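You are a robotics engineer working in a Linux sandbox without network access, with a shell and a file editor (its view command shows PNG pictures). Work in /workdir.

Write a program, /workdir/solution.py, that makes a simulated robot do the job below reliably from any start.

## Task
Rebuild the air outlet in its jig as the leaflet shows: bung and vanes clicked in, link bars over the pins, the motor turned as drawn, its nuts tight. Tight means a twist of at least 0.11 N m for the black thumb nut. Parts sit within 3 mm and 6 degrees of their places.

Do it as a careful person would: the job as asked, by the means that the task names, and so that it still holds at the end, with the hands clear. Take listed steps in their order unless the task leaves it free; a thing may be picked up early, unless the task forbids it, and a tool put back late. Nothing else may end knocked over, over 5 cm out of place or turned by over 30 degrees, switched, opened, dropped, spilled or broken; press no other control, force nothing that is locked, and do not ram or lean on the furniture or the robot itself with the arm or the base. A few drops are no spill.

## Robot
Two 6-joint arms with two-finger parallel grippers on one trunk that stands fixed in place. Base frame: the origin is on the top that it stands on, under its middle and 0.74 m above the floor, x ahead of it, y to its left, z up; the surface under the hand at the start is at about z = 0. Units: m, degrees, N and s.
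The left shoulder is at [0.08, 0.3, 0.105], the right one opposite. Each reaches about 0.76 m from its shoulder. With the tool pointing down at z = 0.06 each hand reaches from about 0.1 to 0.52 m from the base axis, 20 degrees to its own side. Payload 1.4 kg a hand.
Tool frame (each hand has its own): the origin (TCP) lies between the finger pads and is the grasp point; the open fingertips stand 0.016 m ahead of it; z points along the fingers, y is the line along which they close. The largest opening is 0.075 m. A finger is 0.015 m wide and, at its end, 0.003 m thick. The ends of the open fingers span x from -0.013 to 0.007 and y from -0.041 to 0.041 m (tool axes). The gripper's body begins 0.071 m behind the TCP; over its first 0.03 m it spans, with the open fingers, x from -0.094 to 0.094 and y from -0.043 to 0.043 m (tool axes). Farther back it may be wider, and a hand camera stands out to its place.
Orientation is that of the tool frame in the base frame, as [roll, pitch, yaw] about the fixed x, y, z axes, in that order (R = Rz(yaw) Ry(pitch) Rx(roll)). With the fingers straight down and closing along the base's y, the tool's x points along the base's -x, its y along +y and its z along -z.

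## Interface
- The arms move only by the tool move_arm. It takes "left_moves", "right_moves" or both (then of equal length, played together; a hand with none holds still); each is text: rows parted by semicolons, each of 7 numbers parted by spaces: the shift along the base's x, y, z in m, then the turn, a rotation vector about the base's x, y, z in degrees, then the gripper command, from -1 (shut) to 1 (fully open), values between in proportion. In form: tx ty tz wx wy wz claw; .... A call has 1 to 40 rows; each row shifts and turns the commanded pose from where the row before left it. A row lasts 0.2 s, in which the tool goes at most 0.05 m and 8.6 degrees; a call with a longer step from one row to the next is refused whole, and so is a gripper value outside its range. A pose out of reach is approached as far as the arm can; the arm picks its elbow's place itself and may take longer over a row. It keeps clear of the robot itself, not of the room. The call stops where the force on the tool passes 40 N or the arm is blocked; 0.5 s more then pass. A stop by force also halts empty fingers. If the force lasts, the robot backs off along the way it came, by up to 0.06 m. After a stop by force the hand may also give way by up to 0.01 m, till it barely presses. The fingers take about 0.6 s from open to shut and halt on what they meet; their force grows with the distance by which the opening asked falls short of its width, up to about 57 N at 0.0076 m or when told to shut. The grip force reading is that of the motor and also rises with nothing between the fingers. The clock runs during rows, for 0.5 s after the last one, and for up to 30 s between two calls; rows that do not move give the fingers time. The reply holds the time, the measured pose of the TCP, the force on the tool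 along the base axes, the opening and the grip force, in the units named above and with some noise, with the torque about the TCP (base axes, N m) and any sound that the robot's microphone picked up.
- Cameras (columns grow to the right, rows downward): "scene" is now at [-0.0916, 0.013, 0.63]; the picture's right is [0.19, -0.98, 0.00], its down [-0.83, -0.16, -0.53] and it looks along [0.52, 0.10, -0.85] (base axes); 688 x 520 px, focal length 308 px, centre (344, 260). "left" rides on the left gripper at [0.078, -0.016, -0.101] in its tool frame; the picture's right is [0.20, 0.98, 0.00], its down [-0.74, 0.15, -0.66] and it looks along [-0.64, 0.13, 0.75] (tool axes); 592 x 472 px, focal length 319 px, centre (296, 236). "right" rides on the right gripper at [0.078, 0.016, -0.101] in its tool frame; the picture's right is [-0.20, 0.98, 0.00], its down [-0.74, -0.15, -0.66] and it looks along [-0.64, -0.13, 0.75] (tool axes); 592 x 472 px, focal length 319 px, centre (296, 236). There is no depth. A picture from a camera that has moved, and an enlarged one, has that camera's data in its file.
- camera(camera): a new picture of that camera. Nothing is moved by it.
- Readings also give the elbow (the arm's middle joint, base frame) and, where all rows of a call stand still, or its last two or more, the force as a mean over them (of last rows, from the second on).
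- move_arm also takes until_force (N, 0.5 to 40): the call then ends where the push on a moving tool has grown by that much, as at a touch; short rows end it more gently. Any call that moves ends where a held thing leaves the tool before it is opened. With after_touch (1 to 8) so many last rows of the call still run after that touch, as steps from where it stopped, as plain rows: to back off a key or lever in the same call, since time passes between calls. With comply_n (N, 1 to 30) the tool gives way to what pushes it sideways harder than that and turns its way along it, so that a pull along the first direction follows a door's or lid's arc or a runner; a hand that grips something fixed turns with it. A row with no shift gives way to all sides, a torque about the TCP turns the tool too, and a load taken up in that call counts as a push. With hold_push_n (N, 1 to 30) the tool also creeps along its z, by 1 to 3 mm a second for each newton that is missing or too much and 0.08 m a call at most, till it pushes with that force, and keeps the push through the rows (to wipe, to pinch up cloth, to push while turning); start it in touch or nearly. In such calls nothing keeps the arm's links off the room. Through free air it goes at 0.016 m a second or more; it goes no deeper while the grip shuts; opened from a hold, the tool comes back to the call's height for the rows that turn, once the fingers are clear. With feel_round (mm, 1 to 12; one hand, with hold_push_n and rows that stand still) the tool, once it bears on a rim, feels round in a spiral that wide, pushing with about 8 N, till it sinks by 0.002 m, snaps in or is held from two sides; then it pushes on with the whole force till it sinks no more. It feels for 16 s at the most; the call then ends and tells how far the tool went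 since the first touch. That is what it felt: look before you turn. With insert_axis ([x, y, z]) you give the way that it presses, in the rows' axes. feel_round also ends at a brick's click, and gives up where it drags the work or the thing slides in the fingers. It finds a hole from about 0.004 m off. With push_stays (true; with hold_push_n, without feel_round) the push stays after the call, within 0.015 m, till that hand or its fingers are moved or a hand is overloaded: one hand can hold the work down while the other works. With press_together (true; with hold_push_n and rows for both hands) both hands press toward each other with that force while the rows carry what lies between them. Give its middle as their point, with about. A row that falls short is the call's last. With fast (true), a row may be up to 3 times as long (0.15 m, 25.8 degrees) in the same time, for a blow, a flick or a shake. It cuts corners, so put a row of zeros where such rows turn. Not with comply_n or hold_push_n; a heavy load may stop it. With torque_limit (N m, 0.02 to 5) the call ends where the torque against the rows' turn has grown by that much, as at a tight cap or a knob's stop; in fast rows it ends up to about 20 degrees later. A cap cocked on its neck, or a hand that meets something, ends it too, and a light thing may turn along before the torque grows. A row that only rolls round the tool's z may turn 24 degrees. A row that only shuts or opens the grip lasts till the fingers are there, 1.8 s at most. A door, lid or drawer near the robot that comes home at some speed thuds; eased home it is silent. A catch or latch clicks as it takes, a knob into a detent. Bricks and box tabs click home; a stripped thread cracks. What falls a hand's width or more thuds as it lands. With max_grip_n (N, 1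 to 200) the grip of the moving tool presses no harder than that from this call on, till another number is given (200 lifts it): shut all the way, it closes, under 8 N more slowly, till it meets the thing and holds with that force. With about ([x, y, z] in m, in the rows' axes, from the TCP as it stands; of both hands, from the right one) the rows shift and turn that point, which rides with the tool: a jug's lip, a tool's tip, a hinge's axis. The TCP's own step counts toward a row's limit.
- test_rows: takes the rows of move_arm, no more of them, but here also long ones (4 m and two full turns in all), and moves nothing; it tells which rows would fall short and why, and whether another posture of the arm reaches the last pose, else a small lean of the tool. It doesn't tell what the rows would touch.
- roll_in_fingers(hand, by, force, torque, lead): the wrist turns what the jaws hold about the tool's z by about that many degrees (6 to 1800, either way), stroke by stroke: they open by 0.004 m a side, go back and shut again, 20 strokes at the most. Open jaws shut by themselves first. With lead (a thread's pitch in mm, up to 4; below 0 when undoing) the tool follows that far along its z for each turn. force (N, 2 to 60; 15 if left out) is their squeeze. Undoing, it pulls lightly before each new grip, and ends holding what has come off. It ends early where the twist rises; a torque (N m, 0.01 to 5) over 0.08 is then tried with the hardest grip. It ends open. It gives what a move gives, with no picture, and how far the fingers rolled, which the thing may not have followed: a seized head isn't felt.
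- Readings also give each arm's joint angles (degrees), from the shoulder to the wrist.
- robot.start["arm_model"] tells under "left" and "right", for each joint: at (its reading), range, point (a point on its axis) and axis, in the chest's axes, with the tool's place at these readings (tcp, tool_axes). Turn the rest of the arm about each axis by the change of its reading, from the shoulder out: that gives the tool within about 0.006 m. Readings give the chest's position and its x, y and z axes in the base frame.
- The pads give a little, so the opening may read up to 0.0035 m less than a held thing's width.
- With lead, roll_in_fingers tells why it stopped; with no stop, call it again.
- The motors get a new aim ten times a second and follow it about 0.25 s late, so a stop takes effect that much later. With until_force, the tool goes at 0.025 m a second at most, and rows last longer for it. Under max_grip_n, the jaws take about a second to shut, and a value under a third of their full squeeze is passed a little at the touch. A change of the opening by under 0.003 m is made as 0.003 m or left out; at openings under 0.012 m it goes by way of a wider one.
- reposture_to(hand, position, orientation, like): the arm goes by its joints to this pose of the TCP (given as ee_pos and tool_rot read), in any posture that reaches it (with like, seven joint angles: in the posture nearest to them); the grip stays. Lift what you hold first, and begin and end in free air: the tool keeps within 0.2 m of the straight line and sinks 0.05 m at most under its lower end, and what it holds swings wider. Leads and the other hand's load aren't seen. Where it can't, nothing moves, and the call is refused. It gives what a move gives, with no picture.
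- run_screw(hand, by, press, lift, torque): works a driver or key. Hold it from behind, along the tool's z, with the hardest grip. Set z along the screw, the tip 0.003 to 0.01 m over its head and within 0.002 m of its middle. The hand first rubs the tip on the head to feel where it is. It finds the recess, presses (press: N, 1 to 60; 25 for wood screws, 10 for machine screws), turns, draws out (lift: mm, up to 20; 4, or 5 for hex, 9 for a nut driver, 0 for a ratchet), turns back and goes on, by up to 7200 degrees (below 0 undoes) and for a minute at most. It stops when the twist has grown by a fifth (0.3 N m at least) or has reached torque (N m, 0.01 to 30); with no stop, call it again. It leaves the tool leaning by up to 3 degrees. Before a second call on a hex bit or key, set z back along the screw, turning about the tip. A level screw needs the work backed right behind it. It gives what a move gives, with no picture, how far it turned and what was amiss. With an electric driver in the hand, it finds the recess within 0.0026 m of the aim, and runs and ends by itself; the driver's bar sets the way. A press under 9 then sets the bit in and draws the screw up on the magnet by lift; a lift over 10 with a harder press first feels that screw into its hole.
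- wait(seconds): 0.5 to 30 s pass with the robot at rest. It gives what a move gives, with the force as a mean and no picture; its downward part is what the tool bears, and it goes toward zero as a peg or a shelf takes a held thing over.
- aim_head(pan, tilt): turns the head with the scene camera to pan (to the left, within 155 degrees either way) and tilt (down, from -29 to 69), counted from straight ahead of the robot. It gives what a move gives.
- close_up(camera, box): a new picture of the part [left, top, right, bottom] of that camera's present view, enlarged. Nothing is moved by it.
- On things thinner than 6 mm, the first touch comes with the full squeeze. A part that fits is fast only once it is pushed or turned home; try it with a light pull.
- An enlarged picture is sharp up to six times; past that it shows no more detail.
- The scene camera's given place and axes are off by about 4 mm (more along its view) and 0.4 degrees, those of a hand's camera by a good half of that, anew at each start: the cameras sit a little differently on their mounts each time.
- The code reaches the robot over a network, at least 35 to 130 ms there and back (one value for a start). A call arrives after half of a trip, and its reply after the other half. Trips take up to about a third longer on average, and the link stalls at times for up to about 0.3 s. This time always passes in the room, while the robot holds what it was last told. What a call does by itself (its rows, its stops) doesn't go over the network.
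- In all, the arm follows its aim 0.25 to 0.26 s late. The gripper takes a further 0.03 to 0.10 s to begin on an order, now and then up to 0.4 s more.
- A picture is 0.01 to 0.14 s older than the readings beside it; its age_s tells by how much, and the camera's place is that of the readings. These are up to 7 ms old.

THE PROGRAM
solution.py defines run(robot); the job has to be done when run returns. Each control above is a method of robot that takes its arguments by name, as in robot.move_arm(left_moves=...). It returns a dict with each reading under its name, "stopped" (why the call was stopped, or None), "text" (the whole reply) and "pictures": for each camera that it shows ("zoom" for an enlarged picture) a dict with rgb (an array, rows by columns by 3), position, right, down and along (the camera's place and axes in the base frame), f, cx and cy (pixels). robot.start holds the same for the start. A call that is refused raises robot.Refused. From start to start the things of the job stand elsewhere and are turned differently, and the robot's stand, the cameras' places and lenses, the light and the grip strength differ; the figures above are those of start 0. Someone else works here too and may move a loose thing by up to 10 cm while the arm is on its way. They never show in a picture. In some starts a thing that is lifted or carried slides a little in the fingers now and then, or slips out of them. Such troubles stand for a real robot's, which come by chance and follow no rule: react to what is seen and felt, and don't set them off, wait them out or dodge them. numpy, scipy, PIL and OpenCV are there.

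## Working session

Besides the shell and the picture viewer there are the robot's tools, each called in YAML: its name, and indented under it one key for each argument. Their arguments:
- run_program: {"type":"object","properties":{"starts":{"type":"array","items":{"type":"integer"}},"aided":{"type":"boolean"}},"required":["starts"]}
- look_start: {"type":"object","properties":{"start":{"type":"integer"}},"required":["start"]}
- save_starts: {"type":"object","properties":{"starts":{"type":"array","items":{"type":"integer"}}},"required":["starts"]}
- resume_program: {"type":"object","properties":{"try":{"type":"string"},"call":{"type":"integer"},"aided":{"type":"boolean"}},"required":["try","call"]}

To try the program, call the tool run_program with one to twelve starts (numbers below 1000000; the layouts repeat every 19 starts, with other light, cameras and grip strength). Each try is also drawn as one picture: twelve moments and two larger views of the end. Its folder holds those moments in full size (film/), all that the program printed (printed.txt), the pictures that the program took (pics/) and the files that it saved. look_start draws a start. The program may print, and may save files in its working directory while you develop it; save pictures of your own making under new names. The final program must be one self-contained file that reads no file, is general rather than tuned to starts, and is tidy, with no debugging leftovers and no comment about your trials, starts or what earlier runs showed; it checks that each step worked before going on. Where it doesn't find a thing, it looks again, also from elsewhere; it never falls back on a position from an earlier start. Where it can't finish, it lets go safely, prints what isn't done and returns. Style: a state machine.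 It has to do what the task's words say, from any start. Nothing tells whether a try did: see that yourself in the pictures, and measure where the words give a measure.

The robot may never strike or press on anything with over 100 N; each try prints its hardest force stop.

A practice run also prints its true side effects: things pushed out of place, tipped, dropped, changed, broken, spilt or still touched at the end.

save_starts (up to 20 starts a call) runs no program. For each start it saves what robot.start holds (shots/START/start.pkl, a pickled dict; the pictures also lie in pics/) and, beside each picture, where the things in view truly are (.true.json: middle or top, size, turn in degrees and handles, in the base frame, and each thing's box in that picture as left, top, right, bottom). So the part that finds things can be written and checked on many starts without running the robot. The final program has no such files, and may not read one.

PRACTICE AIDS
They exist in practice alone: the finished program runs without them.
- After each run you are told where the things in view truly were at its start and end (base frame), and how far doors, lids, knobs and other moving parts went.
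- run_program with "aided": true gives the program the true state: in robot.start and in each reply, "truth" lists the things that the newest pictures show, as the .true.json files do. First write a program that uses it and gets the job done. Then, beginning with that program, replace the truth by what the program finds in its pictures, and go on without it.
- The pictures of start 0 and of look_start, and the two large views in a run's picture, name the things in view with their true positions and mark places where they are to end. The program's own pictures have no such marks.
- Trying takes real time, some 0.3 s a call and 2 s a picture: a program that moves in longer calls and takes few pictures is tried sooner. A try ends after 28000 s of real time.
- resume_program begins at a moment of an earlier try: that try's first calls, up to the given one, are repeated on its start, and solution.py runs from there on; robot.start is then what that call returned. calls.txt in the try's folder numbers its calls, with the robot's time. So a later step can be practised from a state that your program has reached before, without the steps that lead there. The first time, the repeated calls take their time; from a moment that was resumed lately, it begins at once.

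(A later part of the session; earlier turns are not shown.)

run_program:
  starts: [126,127,128,129,130,131,132,133,134,135,136,137]

```text
start 126: the program ran to its end; ended at 1211 s after 620 calls; force stops 0; side effects: none; picture: runs/041_start126/film.png
truly, at the start (base frame, m): link bar middle [0.425, 0.285, 0.021], turned -92.0 degrees; link bar middle [0.475, 0.283, 0.021], turned -92.0 degrees; air vane middle [0.439, 0.122, 0.042], turned -85.0 degrees; air vane middle [0.443, 0.082, 0.042], turned -85.0 degrees; air vane middle [0.446, 0.042, 0.042], turned -85.0 degrees; air vane middle [0.45, 0.002, 0.042], turned -85.0 degrees; air vane middle [0.408, -0.183, 0.042], turned -79.0 degrees; air vane middle [0.416, -0.223, 0.042], turned -79.0 degrees; air vane middle [0.424, -0.262, 0.042], turned -79.0 degrees; air vane middle [0.431, -0.301, 0.042], turned -79.0 degrees; black thumb nut middle [0.204, -0.027, 0.009], turned 156.0 degrees; black thumb nut middle [0.52, -0.494, 0.009], turned 166.0 degrees; drain bung middle [0.106, -0.171, 0.013], turned 163.0 degrees; link board middle [0.45, 0.284, 0.009], turned -92.0 degrees; vane board middle [0.424, -0.242, 0.01], turned -79.0 degrees; motor board middle [0.343, -0.47, 0.01], turned -90.0 degrees
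truly, at the end (base frame, m): link bar middle [0.335, 0.013, 0.065], turned -90.0 degrees; link bar middle [0.335, -0.156, 0.065], turned -90.0 degrees; swing motor middle [0.398, -0.474, 0.019], turned -41.0 degrees; air vane middle [0.314, 0.07, 0.044], turned -90.0 degrees; air vane middle [0.314, 0.032, 0.044], turned -90.0 degrees; air vane middle [0.314, -0.006, 0.044], turned -90.0 degrees; air vane middle [0.314, -0.044, 0.044], turned -90.0 degrees; air vane middle [0.314, -0.098, 0.044], turned -90.0 degrees; air vane middle [0.314, -0.137, 0.044], turned -90.0 degrees; air vane middle [0.314, -0.175, 0.044], turned -90.0 degrees; air vane middle [0.314, -0.213, 0.044], turned -89.0 degrees; black thumb nut middle [0.345, -0.273, 0.038], turned 30.0 degrees; black thumb nut middle [0.291, -0.273, 0.038], turned 105.0 degrees; drain bung middle [0.306, 0.108, 0.024], turned 147.0 degrees; vane board middle [0.423, -0.241, 0.01], turned -79.0 degrees; link board middle [0.45, 0.284, 0.009], turned -92.0 degrees
drain bung, survey: stopped in row 15 (left hand): the arm was blocked (forearm on something outside); the commanded pose is now the measured one
drain bung, insert: dropped on purpose
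motor, set_down: dropped on purpose
motor, insert: dropped on purpose
motor, plan: no hand can bring it to its place
motor, plan: no hand can bring it to its place
motor, plan: no hand can bring it to its place
motor, find: it is not found
motor, find: stopped in row 4 (left hand): the arm was blocked (forearm on something outside); the commanded pose is now the measured one
motor, find: stopped in row 5 (left hand): the arm was blocked; the commanded pose is now the measured one
SKIPPED motor
nut 1, set_down: dropped on purpose
nut 1: it is not where it was
nut 2, set_down: dropped on purpose
The outlet is rebuilt.
calls 620 real 1590

start 127: the program ran to its end; ended at 1706 s after 754 calls; force stops 0; side effects: none; picture: runs/041_start127/film.png
truly, at the start (base frame, m): link bar middle [0.297, 0.283, 0.021], turned -91.0 degrees; link bar middle [0.347, 0.281, 0.021], turned -91.0 degrees; swing motor middle [0.558, -0.482, 0.011], turned 140.0 degrees; air vane middle [0.458, 0.184, 0.042], turned -100.0 degrees; air vane middle [0.451, 0.145, 0.042], turned -100.0 degrees; air vane middle [0.444, 0.105, 0.042], turned -100.0 degrees; air vane middle [0.437, 0.066, 0.042], turned -100.0 degrees; air vane middle [0.432, -0.135, 0.042], turned -75.0 degrees; air vane middle [0.443, -0.173, 0.042], turned -75.0 degrees; air vane middle [0.453, -0.212, 0.042], turned -75.0 degrees; air vane middle [0.464, -0.25, 0.042], turned -75.0 degrees; black thumb nut middle [0.237, -0.366, 0.009], turned -115.0 degrees; link board middle [0.322, 0.282, 0.009], turned -91.0 degrees; vane board middle [0.452, -0.191, 0.01], turned -75.0 degrees; vane board middle [0.451, 0.124, 0.01], turned -100.0 degrees; motor board middle [0.343, -0.47, 0.01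], turned -90.0 degrees
truly, at the end (base frame, m): link bar middle [0.336, 0.013, 0.065], turned 90.0 degrees; link bar middle [0.335, -0.156, 0.065], turned 90.0 degrees; swing motor middle [0.68, -0.221, 0.011], turned 99.0 degrees; air vane middle [0.314, 0.07, 0.044], turned -90.0 degrees; air vane middle [0.314, 0.032, 0.044], turned -90.0 degrees; air vane middle [0.314, -0.006, 0.044], turned -90.0 degrees; air vane middle [0.314, -0.044, 0.044], turned -90.0 degrees; air vane middle [0.314, -0.098, 0.044], turned -90.0 degrees; air vane middle [0.314, -0.136, 0.044], turned -90.0 degrees; air vane middle [0.314, -0.175, 0.044], turned -90.0 degrees; air vane middle [0.314, -0.212, 0.044], turned -90.0 degrees; black thumb nut middle [0.345, -0.273, 0.038], turned -120.0 degrees; black thumb nut middle [0.291, -0.273, 0.038], turned -165.0 degrees; drain bung middle [0.306, 0.108, 0.024], turned -10.0 degrees; motor board middle [0.343, -0.47, 0.01], turned -90.0 degrees; vane board middle [0.454, -0.191, 0.01], turned -75.0 degrees
drain bung, insert: dropped on purpose
motor, pick: the hand does not get round it
motor, set_down: dropped on purpose
motor, find: it is not found
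motor, plan: no hand can bring it to its place
motor, plan: no hand can bring it to its place
motor, find: it is not found
motor, find: stopped in row 10 (right hand): the arm was blocked (forearm on something outside); the commanded pose is now the measured one
motor, find: stopped in row 5 (right hand): the arm was blocked; the commanded pose is now the measured one
SKIPPED motor
nut 1, set_down: dropped on purpose
nut 1, plan: no hand can bring it to its place
nut 1, pick: stopped in row 7 (right hand): the arm was blocked; the commanded pose is now the measured one
nut 2, plan: no hand can bring it to its place
nut 2, plan: no hand can bring it to its place
nut 2, set_down: dropped on purpose
nut 2, plan: no hand can bring it to its place
nut 2, pick: stopped in row 7 (right hand): the arm was blocked; the commanded pose is now the measured one
CUT OFF in nut 2
calls 754 real 2151

start 128: the program ran to its end; ended at 720 s after 441 calls; force stops 0; side effects: none; picture: runs/041_start128/film.png
truly, at the start (base frame, m): link bar middle [0.38, 0.409, 0.021], turned -61.0 degrees; link bar middle [0.424, 0.433, 0.021], turned -61.0 degrees; swing motor middle [0.273, -0.403, 0.019], turned -100.0 degrees; air vane middle [0.436, 0.167, 0.042], turned -80.0 degrees; air vane middle [0.443, 0.127, 0.042], turned -80.0 degrees; air vane middle [0.451, 0.088, 0.042], turned -80.0 degrees; air vane middle [0.458, 0.048, 0.042], turned -80.0 degrees; air vane middle [0.459, -0.111, 0.042], turned -106.0 degrees; air vane middle [0.448, -0.149, 0.042], turned -106.0 degrees; air vane middle [0.436, -0.188, 0.042], turned -106.0 degrees; air vane middle [0.425, -0.226, 0.042], turned -106.0 degrees; black thumb nut middle [0.332, -0.39, 0.009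], turned 49.0 degrees; black thumb nut middle [0.493, -0.362, 0.009], turned -39.0 degrees; link board middle [0.402, 0.421, 0.009], turned -61.0 degrees; vane board middle [0.446, -0.17, 0.01], turned -106.0 degrees; motor board middle [0.229, -0.335, 0.01], turned -81.0 degrees
truly, at the end (base frame, m): link bar middle [0.335, -0.056, 0.065], turned -90.0 degrees; link bar middle [0.335, 0.113, 0.065], turned -90.0 degrees; swing motor middle [0.318, -0.176, 0.021], turned -90.0 degrees; air vane middle [0.314, 0.17, 0.044], turned -90.0 degrees; air vane middle [0.314, 0.132, 0.044], turned -90.0 degrees; air vane middle [0.314, 0.094, 0.044], turned -90.0 degrees; air vane middle [0.314, 0.056, 0.044], turned -90.0 degrees; air vane middle [0.314, 0.002, 0.044], turned -90.0 degrees; air vane middle [0.314, -0.036, 0.044], turned -90.0 degrees; air vane middle [0.314, -0.075, 0.044], turned -90.0 degrees; air vane middle [0.314, -0.112, 0.044], turned -90.0 degrees; black thumb nut middle [0.345, -0.173, 0.038], turned -89.0 degrees; black thumb nut middle [0.447, -0.174, 0.016], turned -79.0 degrees; drain bung middle [0.452, -0.13, 0.019], turned -60.0 degrees; motor board middle [0.229, -0.335, 0.01], turned -81.0 degrees; link board middle [0.402, 0.421, 0.009], turned -61.0 degrees
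drain bung, set_down: dropped on purpose
drain bung, plan: no hand can bring it to its place
drain bung, plan: no hand can bring it to its place
drain bung, plan: no hand can bring it to its place
drain bung, plan: no hand can bring it to its place
drain bung, plan: no hand can bring it to its place
drain bung, plan: no hand can bring it to its place
drain bung, plan: no hand can bring it to its place
SKIPPED drain bung
vane 4, pick: the hand does not get round it
motor, insert: dropped on purpose
motor, insert: dropped on purpose
nut 1, insert: dropped on purpose
nut 1, plan: no hand can bring it to its place
nut 2, plan: no hand can bring it to its place
nut 2, plan: no hand can bring it to its place
nut 2, plan: no hand can bring it to its place
nut 2, plan: no hand can bring it to its place
nut 2, plan: no hand can bring it to its place
nut 2, plan: no hand can bring it to its place
nut 2, plan: no hand can bring it to its place
nut 2, plan: no hand can bring it to its place
SKIPPED nut 2
The outlet is rebuilt.
calls 441 real 1158

start 129: the program ran to its end; ended at 1118 s after 585 calls; force stops 0; side effects: none; picture: runs/041_start129/film.png
truly, at the start (base frame, m): link bar middle [0.203, 0.423, 0.021], turned -98.0 degrees; link bar middle [0.253, 0.416, 0.021], turned -98.0 degrees; swing motor middle [0.192, -0.314, 0.011], turned -72.0 degrees; air vane middle [0.431, 0.275, 0.042], turned -88.0 degrees; air vane middle [0.432, 0.235, 0.042], turned -88.0 degrees; air vane middle [0.433, 0.195, 0.042], turned -88.0 degrees; air vane middle [0.434, 0.156, 0.042], turned -88.0 degrees; air vane middle [0.421, -0.123, 0.042], turned -98.0 degrees; air vane middle [0.416, -0.162, 0.042], turned -98.0 degrees; air vane middle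 [0.411, -0.202, 0.042], turned -98.0 degrees; air vane middle [0.405, -0.242, 0.042], turned -98.0 degrees; black thumb nut middle [0.521, -0.243, 0.009], turned 44.0 degrees; black thumb nut middle [0.293, -0.506, 0.009], turned -10.0 degrees; drain bung middle [0.14, -0.118, 0.013], turned -109.0 degrees; vane board middle [0.436, 0.216, 0.01], turned -88.0 degrees; motor board middle [0.343, -0.37, 0.01], turned -90.0 degrees
truly, at the end (base frame, m): link bar middle [0.335, 0.112, 0.065], turned 90.0 degrees; link bar middle [0.335, -0.056, 0.065], turned 90.0 degrees; swing motor middle [0.317, -0.177, 0.021], turned -90.0 degrees; air vane middle [0.314, 0.17, 0.044], turned -90.0 degrees; air vane middle [0.314, 0.132, 0.044], turned -90.0 degrees; air vane middle [0.314, 0.094, 0.044], turned -90.0 degrees; air vane middle [0.314, 0.056, 0.044], turned -90.0 degrees; air vane middle [0.314, 0.002, 0.044], turned -90.0 degrees; air vane middle [0.314, -0.036, 0.044], turned -90.0 degrees; air vane middle [0.314, -0.074, 0.044], turned -90.0 degrees; air vane middle [0.314, -0.112, 0.044], turned -90.0 degrees; black thumb nut middle [0.291, -0.173, 0.038], turned -30.0 degrees; black thumb nut middle [0.345, -0.173, 0.038], turned -86.0 degrees; drain bung middle [0.306, 0.208, 0.024], turned 44.0 degrees; motor board middle [0.343, -0.37, 0.01], turned -90.0 degrees; link board middle [0.228, 0.42, 0.009], turned -98.0 degrees
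drain bung, insert: dropped on purpose
motor, set_down: dropped on purpose
motor, set_down: dropped on purpose
nut 1, insert: dropped on purpose
nut 1: it is not where it was
nut 1, pick: the hand does not get round it
nut 1, plan: no hand can bring it to its place
nut 2, plan: no hand can bring it to its place
nut 2, pick: the hand does not get round it
nut 2, pick: the hand does not get round it
nut 2: it is not where it was
nut 2, set_down: dropped on purpose
nut 2, pick: the hand does not get round it
The outlet is rebuilt.
calls 585 real 1636

start 130: the program ran to its end; ended at 1071 s after 557 calls; force stops 1, the hardest at 40 N; side effects: none; picture: runs/041_start130/film.png
truly, at the start (base frame, m): link bar middle [0.279, 0.404, 0.021], turned -79.0 degrees; link bar middle [0.328, 0.413, 0.021], turned -79.0 degrees; swing motor middle [0.536, -0.194, 0.011], turned 58.0 degrees; air vane middle [0.368, 0.259, 0.042], turned -87.0 degrees; air vane middle [0.37, 0.219, 0.042], turned -87.0 degrees; air vane middle [0.372, 0.179, 0.042], turned -87.0 degrees; air vane middle [0.375, 0.139, 0.042], turned -87.0 degrees; air vane middle [0.376, -0.123, 0.042], turned -84.0 degrees; air vane middle [0.38, -0.162, 0.042], turned -84.0 degrees; air vane middle [0.384, -0.202, 0.042], turned -84.0 degrees; air vane middle [0.388, -0.242, 0.042], turned -84.0 degrees; black thumb nut middle [0.345, -0.332, 0.009], turned -19.0 degrees; black thumb nut middle [0.445, -0.464, 0.009], turned -22.0 degrees; vane board middle [0.375, 0.2, 0.01], turned -87.0 degrees; vane board middle [0.386, -0.182, 0.01], turned -84.0 degrees; link board middle [0.303, 0.409, 0.009], turned -79.0 degrees
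truly, at the end (base frame, m): link bar middle [0.286, -0.055, 0.065], turned 90.0 degrees; link bar middle [0.285, 0.113, 0.065], turned 90.0 degrees; swing motor middle [0.268, -0.177, 0.021], turned -90.0 degrees; air vane middle [0.264, 0.17, 0.044], turned -90.0 degrees; air vane middle [0.264, 0.132, 0.044], turned -90.0 degrees; air vane middle [0.264, 0.094, 0.044], turned -90.0 degrees; air vane middle [0.264, 0.056, 0.044], turned -90.0 degrees; air vane middle [0.264, 0.002, 0.044], turned -90.0 degrees; air vane middle [0.264, -0.036, 0.044], turned -90.0 degrees; air vane middle [0.264, -0.075, 0.044], turned -90.0 degrees; air vane middle [0.264, -0.112, 0.044], turned -90.0 degrees; black thumb nut middle [0.295, -0.173, 0.038], turned -92.0 degrees; black thumb nut middle [0.241, -0.173, 0.038], turned 135.0 degrees; drain bung middle [0.256, 0.208, 0.024], turned 16.0 degrees; link board middle [0.303, 0.409, 0.009], turned -79.0 degrees; motor board middle [0.208, -0.338, 0.01], turned -118.0 degrees
drain bung, set_down: dropped on purpose
motor, set_down: stopped in row 8 (right hand): the held thing left the tool; the commanded pose is now the measured one
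motor, insert: dropped on purpose
nut 1, insert: dropped on purpose
nut 1: it is not where it was
nut 2, insert: dropped on purpose
nut 2, pick: stopped in row 5 (right hand): the force on the tool passed its limit at 40 N (the readings are from after the stop); the commanded pose is now the measured one
The outlet is rebuilt.
calls 557 real 1560

start 131: the program ran to its end; ended at 1121 s after 557 calls; force stops 0; side effects: none; picture: runs/041_start131/film.png
truly, at the start (base frame, m): link bar middle [0.2, 0.469, 0.021], turned -111.0 degrees; swing motor middle [0.351, -0.22, 0.011], turned -107.0 degrees; air vane middle [0.405, 0.294, 0.042], turned -84.0 degrees; air vane middle [0.41, 0.254, 0.042], turned -84.0 degrees; air vane middle [0.414, 0.214, 0.042], turned -84.0 degrees; air vane middle [0.418, 0.174, 0.042], turned -84.0 degrees; air vane middle [0.442, -0.106, 0.042], turned -94.0 degrees; air vane middle [0.439, -0.146, 0.042], turned -94.0 degrees; air vane middle [0.436, -0.186, 0.042], turned -94.0 degrees; air vane middle [0.433, -0.226, 0.042], turned -94.0 degrees; black thumb nut middle [0.62, -0.193, 0.009], turned -116.0 degrees; black thumb nut middle [0.303, -0.409, 0.011], turned -139.0 degrees; drain bung middle [0.55, -0.196, 0.013], turned -170.0 degrees; vane board middle [0.416, 0.234, 0.01], turned -84.0 degrees; motor board middle [0.334, -0.325, 0.01], turned -91.0 degrees; vane board middle [0.441, -0.166, 0.01], turned -94.0 degrees
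truly, at the end (base frame, m): link bar middle [0.335, 0.163, 0.065], turned 90.0 degrees; link bar middle [0.335, -0.005, 0.065], turned 90.0 degrees; swing motor middle [0.317, -0.127, 0.021], turned -90.0 degrees; air vane middle [0.314, 0.22, 0.044], turned -90.0 degrees; air vane middle [0.314, 0.182, 0.044], turned -90.0 degrees; air vane middle [0.314, 0.144, 0.044], turned -90.0 degrees; air vane middle [0.314, 0.106, 0.044], turned -90.0 degrees; air vane middle [0.314, 0.052, 0.044], turned -90.0 degrees; air vane middle [0.314, 0.014, 0.044], turned -90.0 degrees; air vane middle [0.314, -0.025, 0.044], turned -90.0 degrees; air vane middle [0.314, -0.062, 0.044], turned -90.0 degrees; black thumb nut middle [0.345, -0.123, 0.038], turned 16.0 degrees; black thumb nut middle [0.291, -0.123, 0.038], turned 90.0 degrees; drain bung middle [0.306, 0.258, 0.024], turned 1.0 degrees; motor board middle [0.334, -0.325, 0.01], turned -91.0 degrees; vane board middle [0.417, 0.234, 0.01], turned -84.0 degrees
drain bung: it is not where it was
drain bung, set_down: dropped on purpose
drain bung, check: no click was heard
motor, insert: dropped on purpose
motor, plan: no hand can bring it to its place
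motor, plan: no hand can bring it to its place
motor, insert: dropped on purpose
nut 1, set_down: dropped on purpose
nut 1: it is not where it was
nut 2, set_down: dropped on purpose
The outlet is rebuilt.
calls 557 real 1655

start 132: the program ran to its end; ended at 1027 s after 517 calls; force stops 0; side effects: none; picture: runs/041_start132/film.png
truly, at the start (base frame, m): link bar middle [0.288, 0.424, 0.021], turned -91.0 degrees; link bar middle [0.338, 0.423, 0.021], turned -91.0 degrees; swing motor middle [0.131, -0.067, 0.011], turned 147.0 degrees; air vane middle [0.463, 0.297, 0.042], turned -93.0 degrees; air vane middle [0.461, 0.257, 0.042], turned -93.0 degrees; air vane middle [0.459, 0.217, 0.042], turned -93.0 degrees; air vane middle [0.456, 0.177, 0.042], turned -93.0 degrees; air vane middle [0.469, -0.037, 0.042], turned -86.0 degrees; air vane middle [0.472, -0.077, 0.042], turned -86.0 degrees; air vane middle [0.475, -0.116, 0.042], turned -86.0 degrees; air vane middle [0.477, -0.156, 0.042], turned -86.0 degrees; black thumb nut middle [0.201, -0.457, 0.009], turned 15.0 degrees; black thumb nut middle [0.158, -0.198, 0.009], turned -102.0 degrees; drain bung middle [0.323, -0.347, 0.021], turned 39.0 degrees; vane board middle [0.464, 0.237, 0.01], turned -93.0 degrees; motor board middle [0.314, -0.367, 0.01], turned -87.0 degrees
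truly, at the end (base frame, m): link bar middle [0.335, 0.113, 0.065], turned 90.0 degrees; link bar middle [0.335, -0.055, 0.065], turned 90.0 degrees; swing motor middle [0.317, -0.177, 0.021], turned -90.0 degrees; air vane middle [0.314, 0.17, 0.044], turned -90.0 degrees; air vane middle [0.314, 0.132, 0.044], turned -90.0 degrees; air vane middle [0.314, 0.094, 0.044], turned -90.0 degrees; air vane middle [0.314, 0.056, 0.044], turned -90.0 degrees; air vane middle [0.314, 0.002, 0.044], turned -91.0 degrees; air vane middle [0.314, -0.036, 0.044], turned -90.0 degrees; air vane middle [0.314, -0.074, 0.044], turned -90.0 degrees; air vane middle [0.314, -0.112, 0.044], turned -90.0 degrees; black thumb nut middle [0.291, -0.173, 0.038], turned 0.0 degrees; black thumb nut middle [0.345, -0.173, 0.038], turned 135.0 degrees; drain bung middle [0.306, 0.208, 0.024], turned 58.0 degrees; motor board middle [0.314, -0.367, 0.01], turned -87.0 degrees; link board middle [0.313, 0.423, 0.009], turned -91.0 degrees
drain bung, insert: dropped on purpose
motor, set_down: dropped on purpose
motor, insert: dropped on purpose
nut 1, insert: dropped on purpose
nut 2, insert: dropped on purpose
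nut 2: it is not where it was
nut 2, set_down: stopped in row 7 (right hand): the held thing left the tool; the commanded pose is now the measured one
The outlet is rebuilt.
calls 517 real 1530

start 133: the program ran to its end; ended at 1198 s after 589 calls; force stops 0; side effects: none; picture: runs/041_start133/film.png
truly, at the start (base frame, m): link bar middle [0.384, 0.477, 0.021], turned -112.0 degrees; link bar middle [0.43, 0.459, 0.021], turned -112.0 degrees; swing motor middle [0.371, -0.34, 0.019], turned -14.0 degrees; air vane middle [0.475, 0.282, 0.042], turned -95.0 degrees; air vane middle [0.471, 0.242, 0.042], turned -95.0 degrees; air vane middle [0.467, 0.202, 0.042], turned -95.0 degrees; air vane middle [0.464, 0.162, 0.042], turned -95.0 degrees; air vane middle [0.434, -0.113, 0.042], turned -96.0 degrees; air vane middle [0.43, -0.153, 0.042], turned -96.0 degrees; air vane middle [0.426, -0.193, 0.042], turned -96.0 degrees; air vane middle [0.422, -0.233, 0.042], turned -96.0 degrees; black thumb nut middle [0.236, -0.189, 0.009], turned -10.0 degrees; black thumb nut middle [0.506, -0.105, 0.009], turned 124.0 degrees; drain bung middle [0.521, -0.312, 0.013], turned 178.0 degrees; motor board middle [0.402, -0.36, 0.01], turned -90.0 degrees; vane board middle [0.473, 0.222, 0.01], turned -95.0 degrees
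truly, at the end (base frame, m): link bar middle [0.335, 0.164, 0.065], turned 90.0 degrees; link bar middle [0.336, -0.004, 0.065], turned 90.0 degrees; swing motor middle [0.383, -0.12, 0.02], turned 155.0 degrees; air vane middle [0.314, 0.22, 0.044], turned -90.0 degrees; air vane middle [0.314, 0.182, 0.044], turned -90.0 degrees; air vane middle [0.314, 0.144, 0.044], turned -90.0 degrees; air vane middle [0.314, 0.106, 0.044], turned -90.0 degrees; air vane middle [0.314, 0.052, 0.044], turned -90.0 degrees; air vane middle [0.314, 0.014, 0.044], turned -90.0 degrees; air vane middle [0.314, -0.024, 0.044], turned -90.0 degrees; air vane middle [0.314, -0.062, 0.044], turned -90.0 degrees; black thumb nut middle [0.32, -0.119, 0.018], turned -137.0 degrees; black thumb nut middle [0.345, -0.123, 0.038], turned 136.0 degrees; drain bung middle [0.306, 0.258, 0.024], turned 172.0 degrees; motor board middle [0.402, -0.36, 0.01], turned -90.0 degrees; vane board middle [0.433, -0.174, 0.01], turned -96.0 degrees
drain bung, set_down: dropped on purpose
motor, insert: dropped on purpose
motor, insert: dropped on purpose
motor, plan: no hand can bring it to its place
motor, plan: no hand can bring it to its place
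motor, plan: no hand can bring it to its place
motor, plan: no hand can bring it to its place
motor, plan: no hand can bring it to its place
motor, plan: no hand can bring it to its place
SKIPPED motor
nut 1, set_down: dropped on purpose
nut 2, insert: dropped on purpose
nut 2, pick: the hand does not get round it
nut 2, plan: no hand can bring it to its place
nut 2, plan: no hand can bring it to its place
nut 2, plan: no hand can bring it to its place
nut 2, plan: no hand can bring it to its place
nut 2: it is not where it was
nut 2, plan: no hand can bring it to its place
nut 2, plan: no hand can bring it to its place
SKIPPED nut 2
The outlet is rebuilt.
calls 589 real 1773

start 134: the program ran to its end; ended at 851 s after 457 calls; force stops 0; side effects: none; picture: runs/041_start134/film.png
truly, at the start (base frame, m): link bar middle [0.233, 0.342, 0.021], turned -70.0 degrees; link bar middle [0.281, 0.359, 0.021], turned -70.0 degrees; swing motor middle [0.397, -0.396, 0.011], turned 163.0 degrees; air vane middle [0.394, 0.11, 0.042], turned -103.0 degrees; air vane middle [0.385, 0.071, 0.042], turned -103.0 degrees; air vane middle [0.376, 0.032, 0.042], turned -103.0 degrees; air vane middle [0.368, -0.007, 0.042], turned -103.0 degrees; air vane middle [0.4, -0.19, 0.042], turned -73.0 degrees; air vane middle [0.412, -0.228, 0.042], turned -73.0 degrees; air vane middle [0.424, -0.266, 0.042], turned -73.0 degrees; air vane middle [0.436, -0.304, 0.042], turned -73.0 degrees; black thumb nut middle [0.38, -0.542, 0.009], turned -173.0 degrees; black thumb nut middle [0.53, -0.315, 0.009], turned -64.0 degrees; drain bung middle [0.201, -0.367, 0.013], turned 72.0 degrees; motor board middle [0.293, -0.42, 0.01], turned -90.0 degrees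; link board middle [0.257, 0.35, 0.009], turned -70.0 degrees
truly, at the end (base frame, m): link bar middle [0.286, -0.106, 0.065], turned -90.0 degrees; link bar middle [0.285, 0.063, 0.065], turned 90.0 degrees; swing motor middle [0.267, -0.226, 0.021], turned -90.0 degrees; air vane middle [0.264, 0.12, 0.044], turned -90.0 degrees; air vane middle [0.264, 0.082, 0.044], turned -90.0 degrees; air vane middle [0.264, 0.044, 0.044], turned -90.0 degrees; air vane middle [0.264, 0.006, 0.044], turned -90.0 degrees; air vane middle [0.264, -0.048, 0.044], turned -90.0 degrees; air vane middle [0.264, -0.086, 0.044], turned -90.0 degrees; air vane middle [0.264, -0.124, 0.044], turned -90.0 degrees; air vane middle [0.264, -0.162, 0.044], turned -90.0 degrees; black thumb nut middle [0.241, -0.223, 0.038], turned 121.0 degrees; black thumb nut middle [0.295, -0.223, 0.038], turned -108.0 degrees; drain bung middle [0.256, 0.158, 0.024], turned -49.0 degrees; link board middle [0.257, 0.35, 0.009], turned -70.0 degrees; motor board middle [0.293, -0.42, 0.01], turned -90.0 degrees
drain bung, insert: dropped on purpose
motor: it is not where it was
motor, insert: dropped on purpose
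motor, insert: dropped on purpose
nut 1, insert: dropped on purpose
nut 2, set_down: dropped on purpose
The outlet is rebuilt.
calls 457 real 1241

start 135: the program ran to its end; ended at 871 s after 509 calls; force stops 0; side effects: none; picture: runs/041_start135/film.png
truly, at the start (base frame, m): link bar middle [0.279, 0.398, 0.021], turned -56.0 degrees; link bar middle [0.321, 0.426, 0.021], turned -56.0 degrees; swing motor middle [0.16, -0.157, 0.011], turned -91.0 degrees; air vane middle [0.418, 0.224, 0.042], turned -80.0 degrees; air vane middle [0.425, 0.185, 0.042], turned -80.0 degrees; air vane middle [0.432, 0.146, 0.042], turned -80.0 degrees; air vane middle [0.44, 0.106, 0.042], turned -80.0 degrees; air vane middle [0.419, -0.053, 0.042], turned -89.0 degrees; air vane middle [0.42, -0.093, 0.042], turned -89.0 degrees; air vane middle [0.421, -0.133, 0.042], turned -89.0 degrees; air vane middle [0.421, -0.173, 0.042], turned -89.0 degrees; black thumb nut middle [0.521, -0.294, 0.009], turned -72.0 degrees; black thumb nut middle [0.396, -0.255, 0.009], turned 112.0 degrees; drain bung middle [0.249, -0.381, 0.021], turned -78.0 degrees; vane board middle [0.433, 0.166, 0.01], turned -80.0 degrees; link board middle [0.3, 0.412, 0.009], turned -56.0 degrees
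truly, at the end (base frame, m): link bar middle [0.335, -0.005, 0.065], turned -90.0 degrees; link bar middle [0.335, 0.163, 0.065], turned 90.0 degrees; swing motor middle [0.317, -0.126, 0.021], turned -90.0 degrees; air vane middle [0.314, 0.22, 0.044], turned -90.0 degrees; air vane middle [0.314, 0.182, 0.044], turned -90.0 degrees; air vane middle [0.314, 0.144, 0.044], turned -90.0 degrees; air vane middle [0.314, 0.106, 0.044], turned -90.0 degrees; air vane middle [0.314, 0.051, 0.044], turned -90.0 degrees; air vane middle [0.314, 0.014, 0.044], turned -90.0 degrees; air vane middle [0.314, -0.025, 0.044], turned -90.0 degrees; air vane middle [0.314, -0.062, 0.044], turned -90.0 degrees; black thumb nut middle [0.345, -0.123, 0.038], turned -76.0 degrees; black thumb nut middle [0.318, -0.009, 0.033], turned 59.0 degrees; drain bung middle [0.306, 0.258, 0.024], turned -37.0 degrees; motor board middle [0.254, -0.32, 0.01], turned -79.0 degrees; link board middle [0.3, 0.412, 0.009], turned -56.0 degrees
drain bung: it is not where it was
drain bung, set_down: dropped on purpose
drain bung, check: no click was heard
motor, insert: dropped on purpose
nut 1, set_down: dropped on purpose
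nut 1, plan: no hand can bring it to its place
nut 2, plan: no hand can bring it to its place
nut 2, plan: no hand can bring it to its place
nut 2, plan: no hand can bring it to its place
nut 2, plan: no hand can bring it to its place
nut 2, plan: no hand can bring it to its place
nut 2, plan: no hand can bring it to its place
nut 2, plan: no hand can bring it to its place
nut 2, plan: no hand can bring it to its place
SKIPPED nut 2
The outlet is rebuilt.
calls 509 real 1314

start 136: the program ran to its end; ended at 1249 s after 610 calls; force stops 0; side effects: none; picture: runs/041_start136/film.png
truly, at the start (base frame, m): swing motor middle [0.46, -0.383, 0.011], turned 118.0 degrees; air vane middle [0.434, 0.252, 0.042], turned -83.0 degrees; air vane middle [0.439, 0.212, 0.042], turned -83.0 degrees; air vane middle [0.443, 0.172, 0.042], turned -83.0 degrees; air vane middle [0.448, 0.132, 0.042], turned -83.0 degrees; air vane middle [0.439, -0.135, 0.042], turned -90.0 degrees; air vane middle [0.439, -0.175, 0.042], turned -90.0 degrees; air vane middle [0.439, -0.215, 0.042], turned -90.0 degrees; air vane middle [0.439, -0.255, 0.042], turned -90.0 degrees; black thumb nut middle [0.506, -0.269, 0.009], turned -146.0 degrees; black thumb nut middle [0.149, -0.205, 0.009], turned -110.0 degrees; drain bung middle [0.401, -0.055, 0.013], turned -26.0 degrees; motor board middle [0.343, -0.37, 0.01], turned -90.0 degrees; vane board middle [0.443, -0.195, 0.01], turned -90.0 degrees; vane board middle [0.445, 0.192, 0.01], turned -83.0 degrees; link board middle [0.235, 0.403, 0.009], turned -68.0 degrees
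truly, at the end (base frame, m): link bar middle [0.336, -0.055, 0.065], turned 90.0 degrees; link bar middle [0.335, 0.113, 0.065], turned 90.0 degrees; swing motor middle [0.523, -0.232, 0.02], turned -118.0 degrees; air vane middle [0.314, 0.17, 0.044], turned -90.0 degrees; air vane middle [0.314, 0.132, 0.044], turned -90.0 degrees; air vane middle [0.314, 0.094, 0.044], turned -90.0 degrees; air vane middle [0.314, 0.056, 0.044], turned -90.0 degrees; air vane middle [0.314, 0.002, 0.044], turned -90.0 degrees; air vane middle [0.314, -0.036, 0.044], turned -90.0 degrees; air vane middle [0.314, -0.074, 0.044], turned -90.0 degrees; air vane middle [0.314, -0.112, 0.044], turned -90.0 degrees; black thumb nut middle [0.291, -0.173, 0.038], turned -106.0 degrees; black thumb nut middle [0.345, -0.173, 0.038], turned -121.0 degrees; drain bung middle [0.306, 0.208, 0.024], turned -138.0 degrees; motor board middle [0.343, -0.37, 0.01], turned -90.0 degrees; link board middle [0.235, 0.403, 0.009], turned -68.0 degrees
drain bung, insert: dropped on purpose
drain bung, plan: no hand can bring it to its place
drain bung, plan: no hand can bring it to its place
motor, insert: dropped on purpose
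motor, insert: dropped on purpose
motor, plan: no hand can bring it to its place
motor, plan: no hand can bring it to its place
motor, plan: no hand can bring it to its place
motor, plan: no hand can bring it to its place
motor, plan: no hand can bring it to its place
motor, plan: no hand can bring it to its place
SKIPPED motor
nut 1, insert: dropped on purpose
nut 2: it is not where it was
nut 2, set_down: dropped on purpose
The outlet is rebuilt.
calls 610 real 1687

start 137: the program ran to its end; ended at 1084 s after 547 calls; force stops 0; side effects: none; picture: runs/041_start137/film.png
truly, at the start (base frame, m): link bar middle [0.224, 0.211, 0.021], turned -122.0 degrees; link bar middle [0.267, 0.185, 0.021], turned -122.0 degrees; air vane middle [0.43, 0.088, 0.042], turned -87.0 degrees; air vane middle [0.432, 0.048, 0.042], turned -87.0 degrees; air vane middle [0.434, 0.008, 0.042], turned -87.0 degrees; air vane middle [0.436, -0.032, 0.042], turned -87.0 degrees; air vane middle [0.424, -0.238, 0.042], turned -97.0 degrees; air vane middle [0.419, -0.277, 0.042], turned -97.0 degrees; air vane middle [0.415, -0.317, 0.042], turned -97.0 degrees; air vane middle [0.41, -0.357, 0.042], turned -97.0 degrees; black thumb nut middle [0.085, -0.586, 0.009], turned 59.0 degrees; vane board middle [0.421, -0.298, 0.01], turned -97.0 degrees; outlet frame middle [0.318, -0.195, 0.022], turned -90.0 degrees; link board middle [0.245, 0.198, 0.009], turned -122.0 degrees; vane board middle [0.437, 0.028, 0.01], turned -87.0 degrees; leaflet middle [0.605, -0.078, 0.133], turned -85.0 degrees
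truly, at the end (base frame, m): link bar middle [0.336, -0.088, 0.065], turned 90.0 degrees; link bar middle [0.335, -0.255, 0.065], turned -90.0 degrees; swing motor middle [0.317, -0.377, 0.021], turned -90.0 degrees; air vane middle [0.314, -0.03, 0.044], turned -90.0 degrees; air vane middle [0.314, -0.068, 0.044], turned -90.0 degrees; air vane middle [0.314, -0.106, 0.044], turned -90.0 degrees; air vane middle [0.314, -0.144, 0.044], turned -90.0 degrees; air vane middle [0.314, -0.198, 0.044], turned -90.0 degrees; air vane middle [0.314, -0.236, 0.044], turned -90.0 degrees; air vane middle [0.314, -0.274, 0.044], turned -90.0 degrees; air vane middle [0.314, -0.312, 0.044], turned -90.0 degrees; black thumb nut middle [0.345, -0.373, 0.038], turned 150.0 degrees; black thumb nut middle [0.291, -0.373, 0.038], turned 150.0 degrees; drain bung middle [0.306, 0.008, 0.024], turned 31.0 degrees; outlet frame middle [0.318, -0.195, 0.022], turned -90.0 degrees; link board middle [0.245, 0.198, 0.009], turned -122.0 degrees
drain bung, insert: dropped on purpose
drain bung: it is not where it was
vane 4, pick: the hand does not get round it
motor, insert: dropped on purpose
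motor, insert: dropped on purpose
motor, press: it stands 24 mm over its seat and 3 mm beside it
nut 1, set_down: dropped on purpose
nut 2: it is not where it was
nut 2, set_down: dropped on purpose
The outlet is rebuilt.
calls 547 real 1565
```

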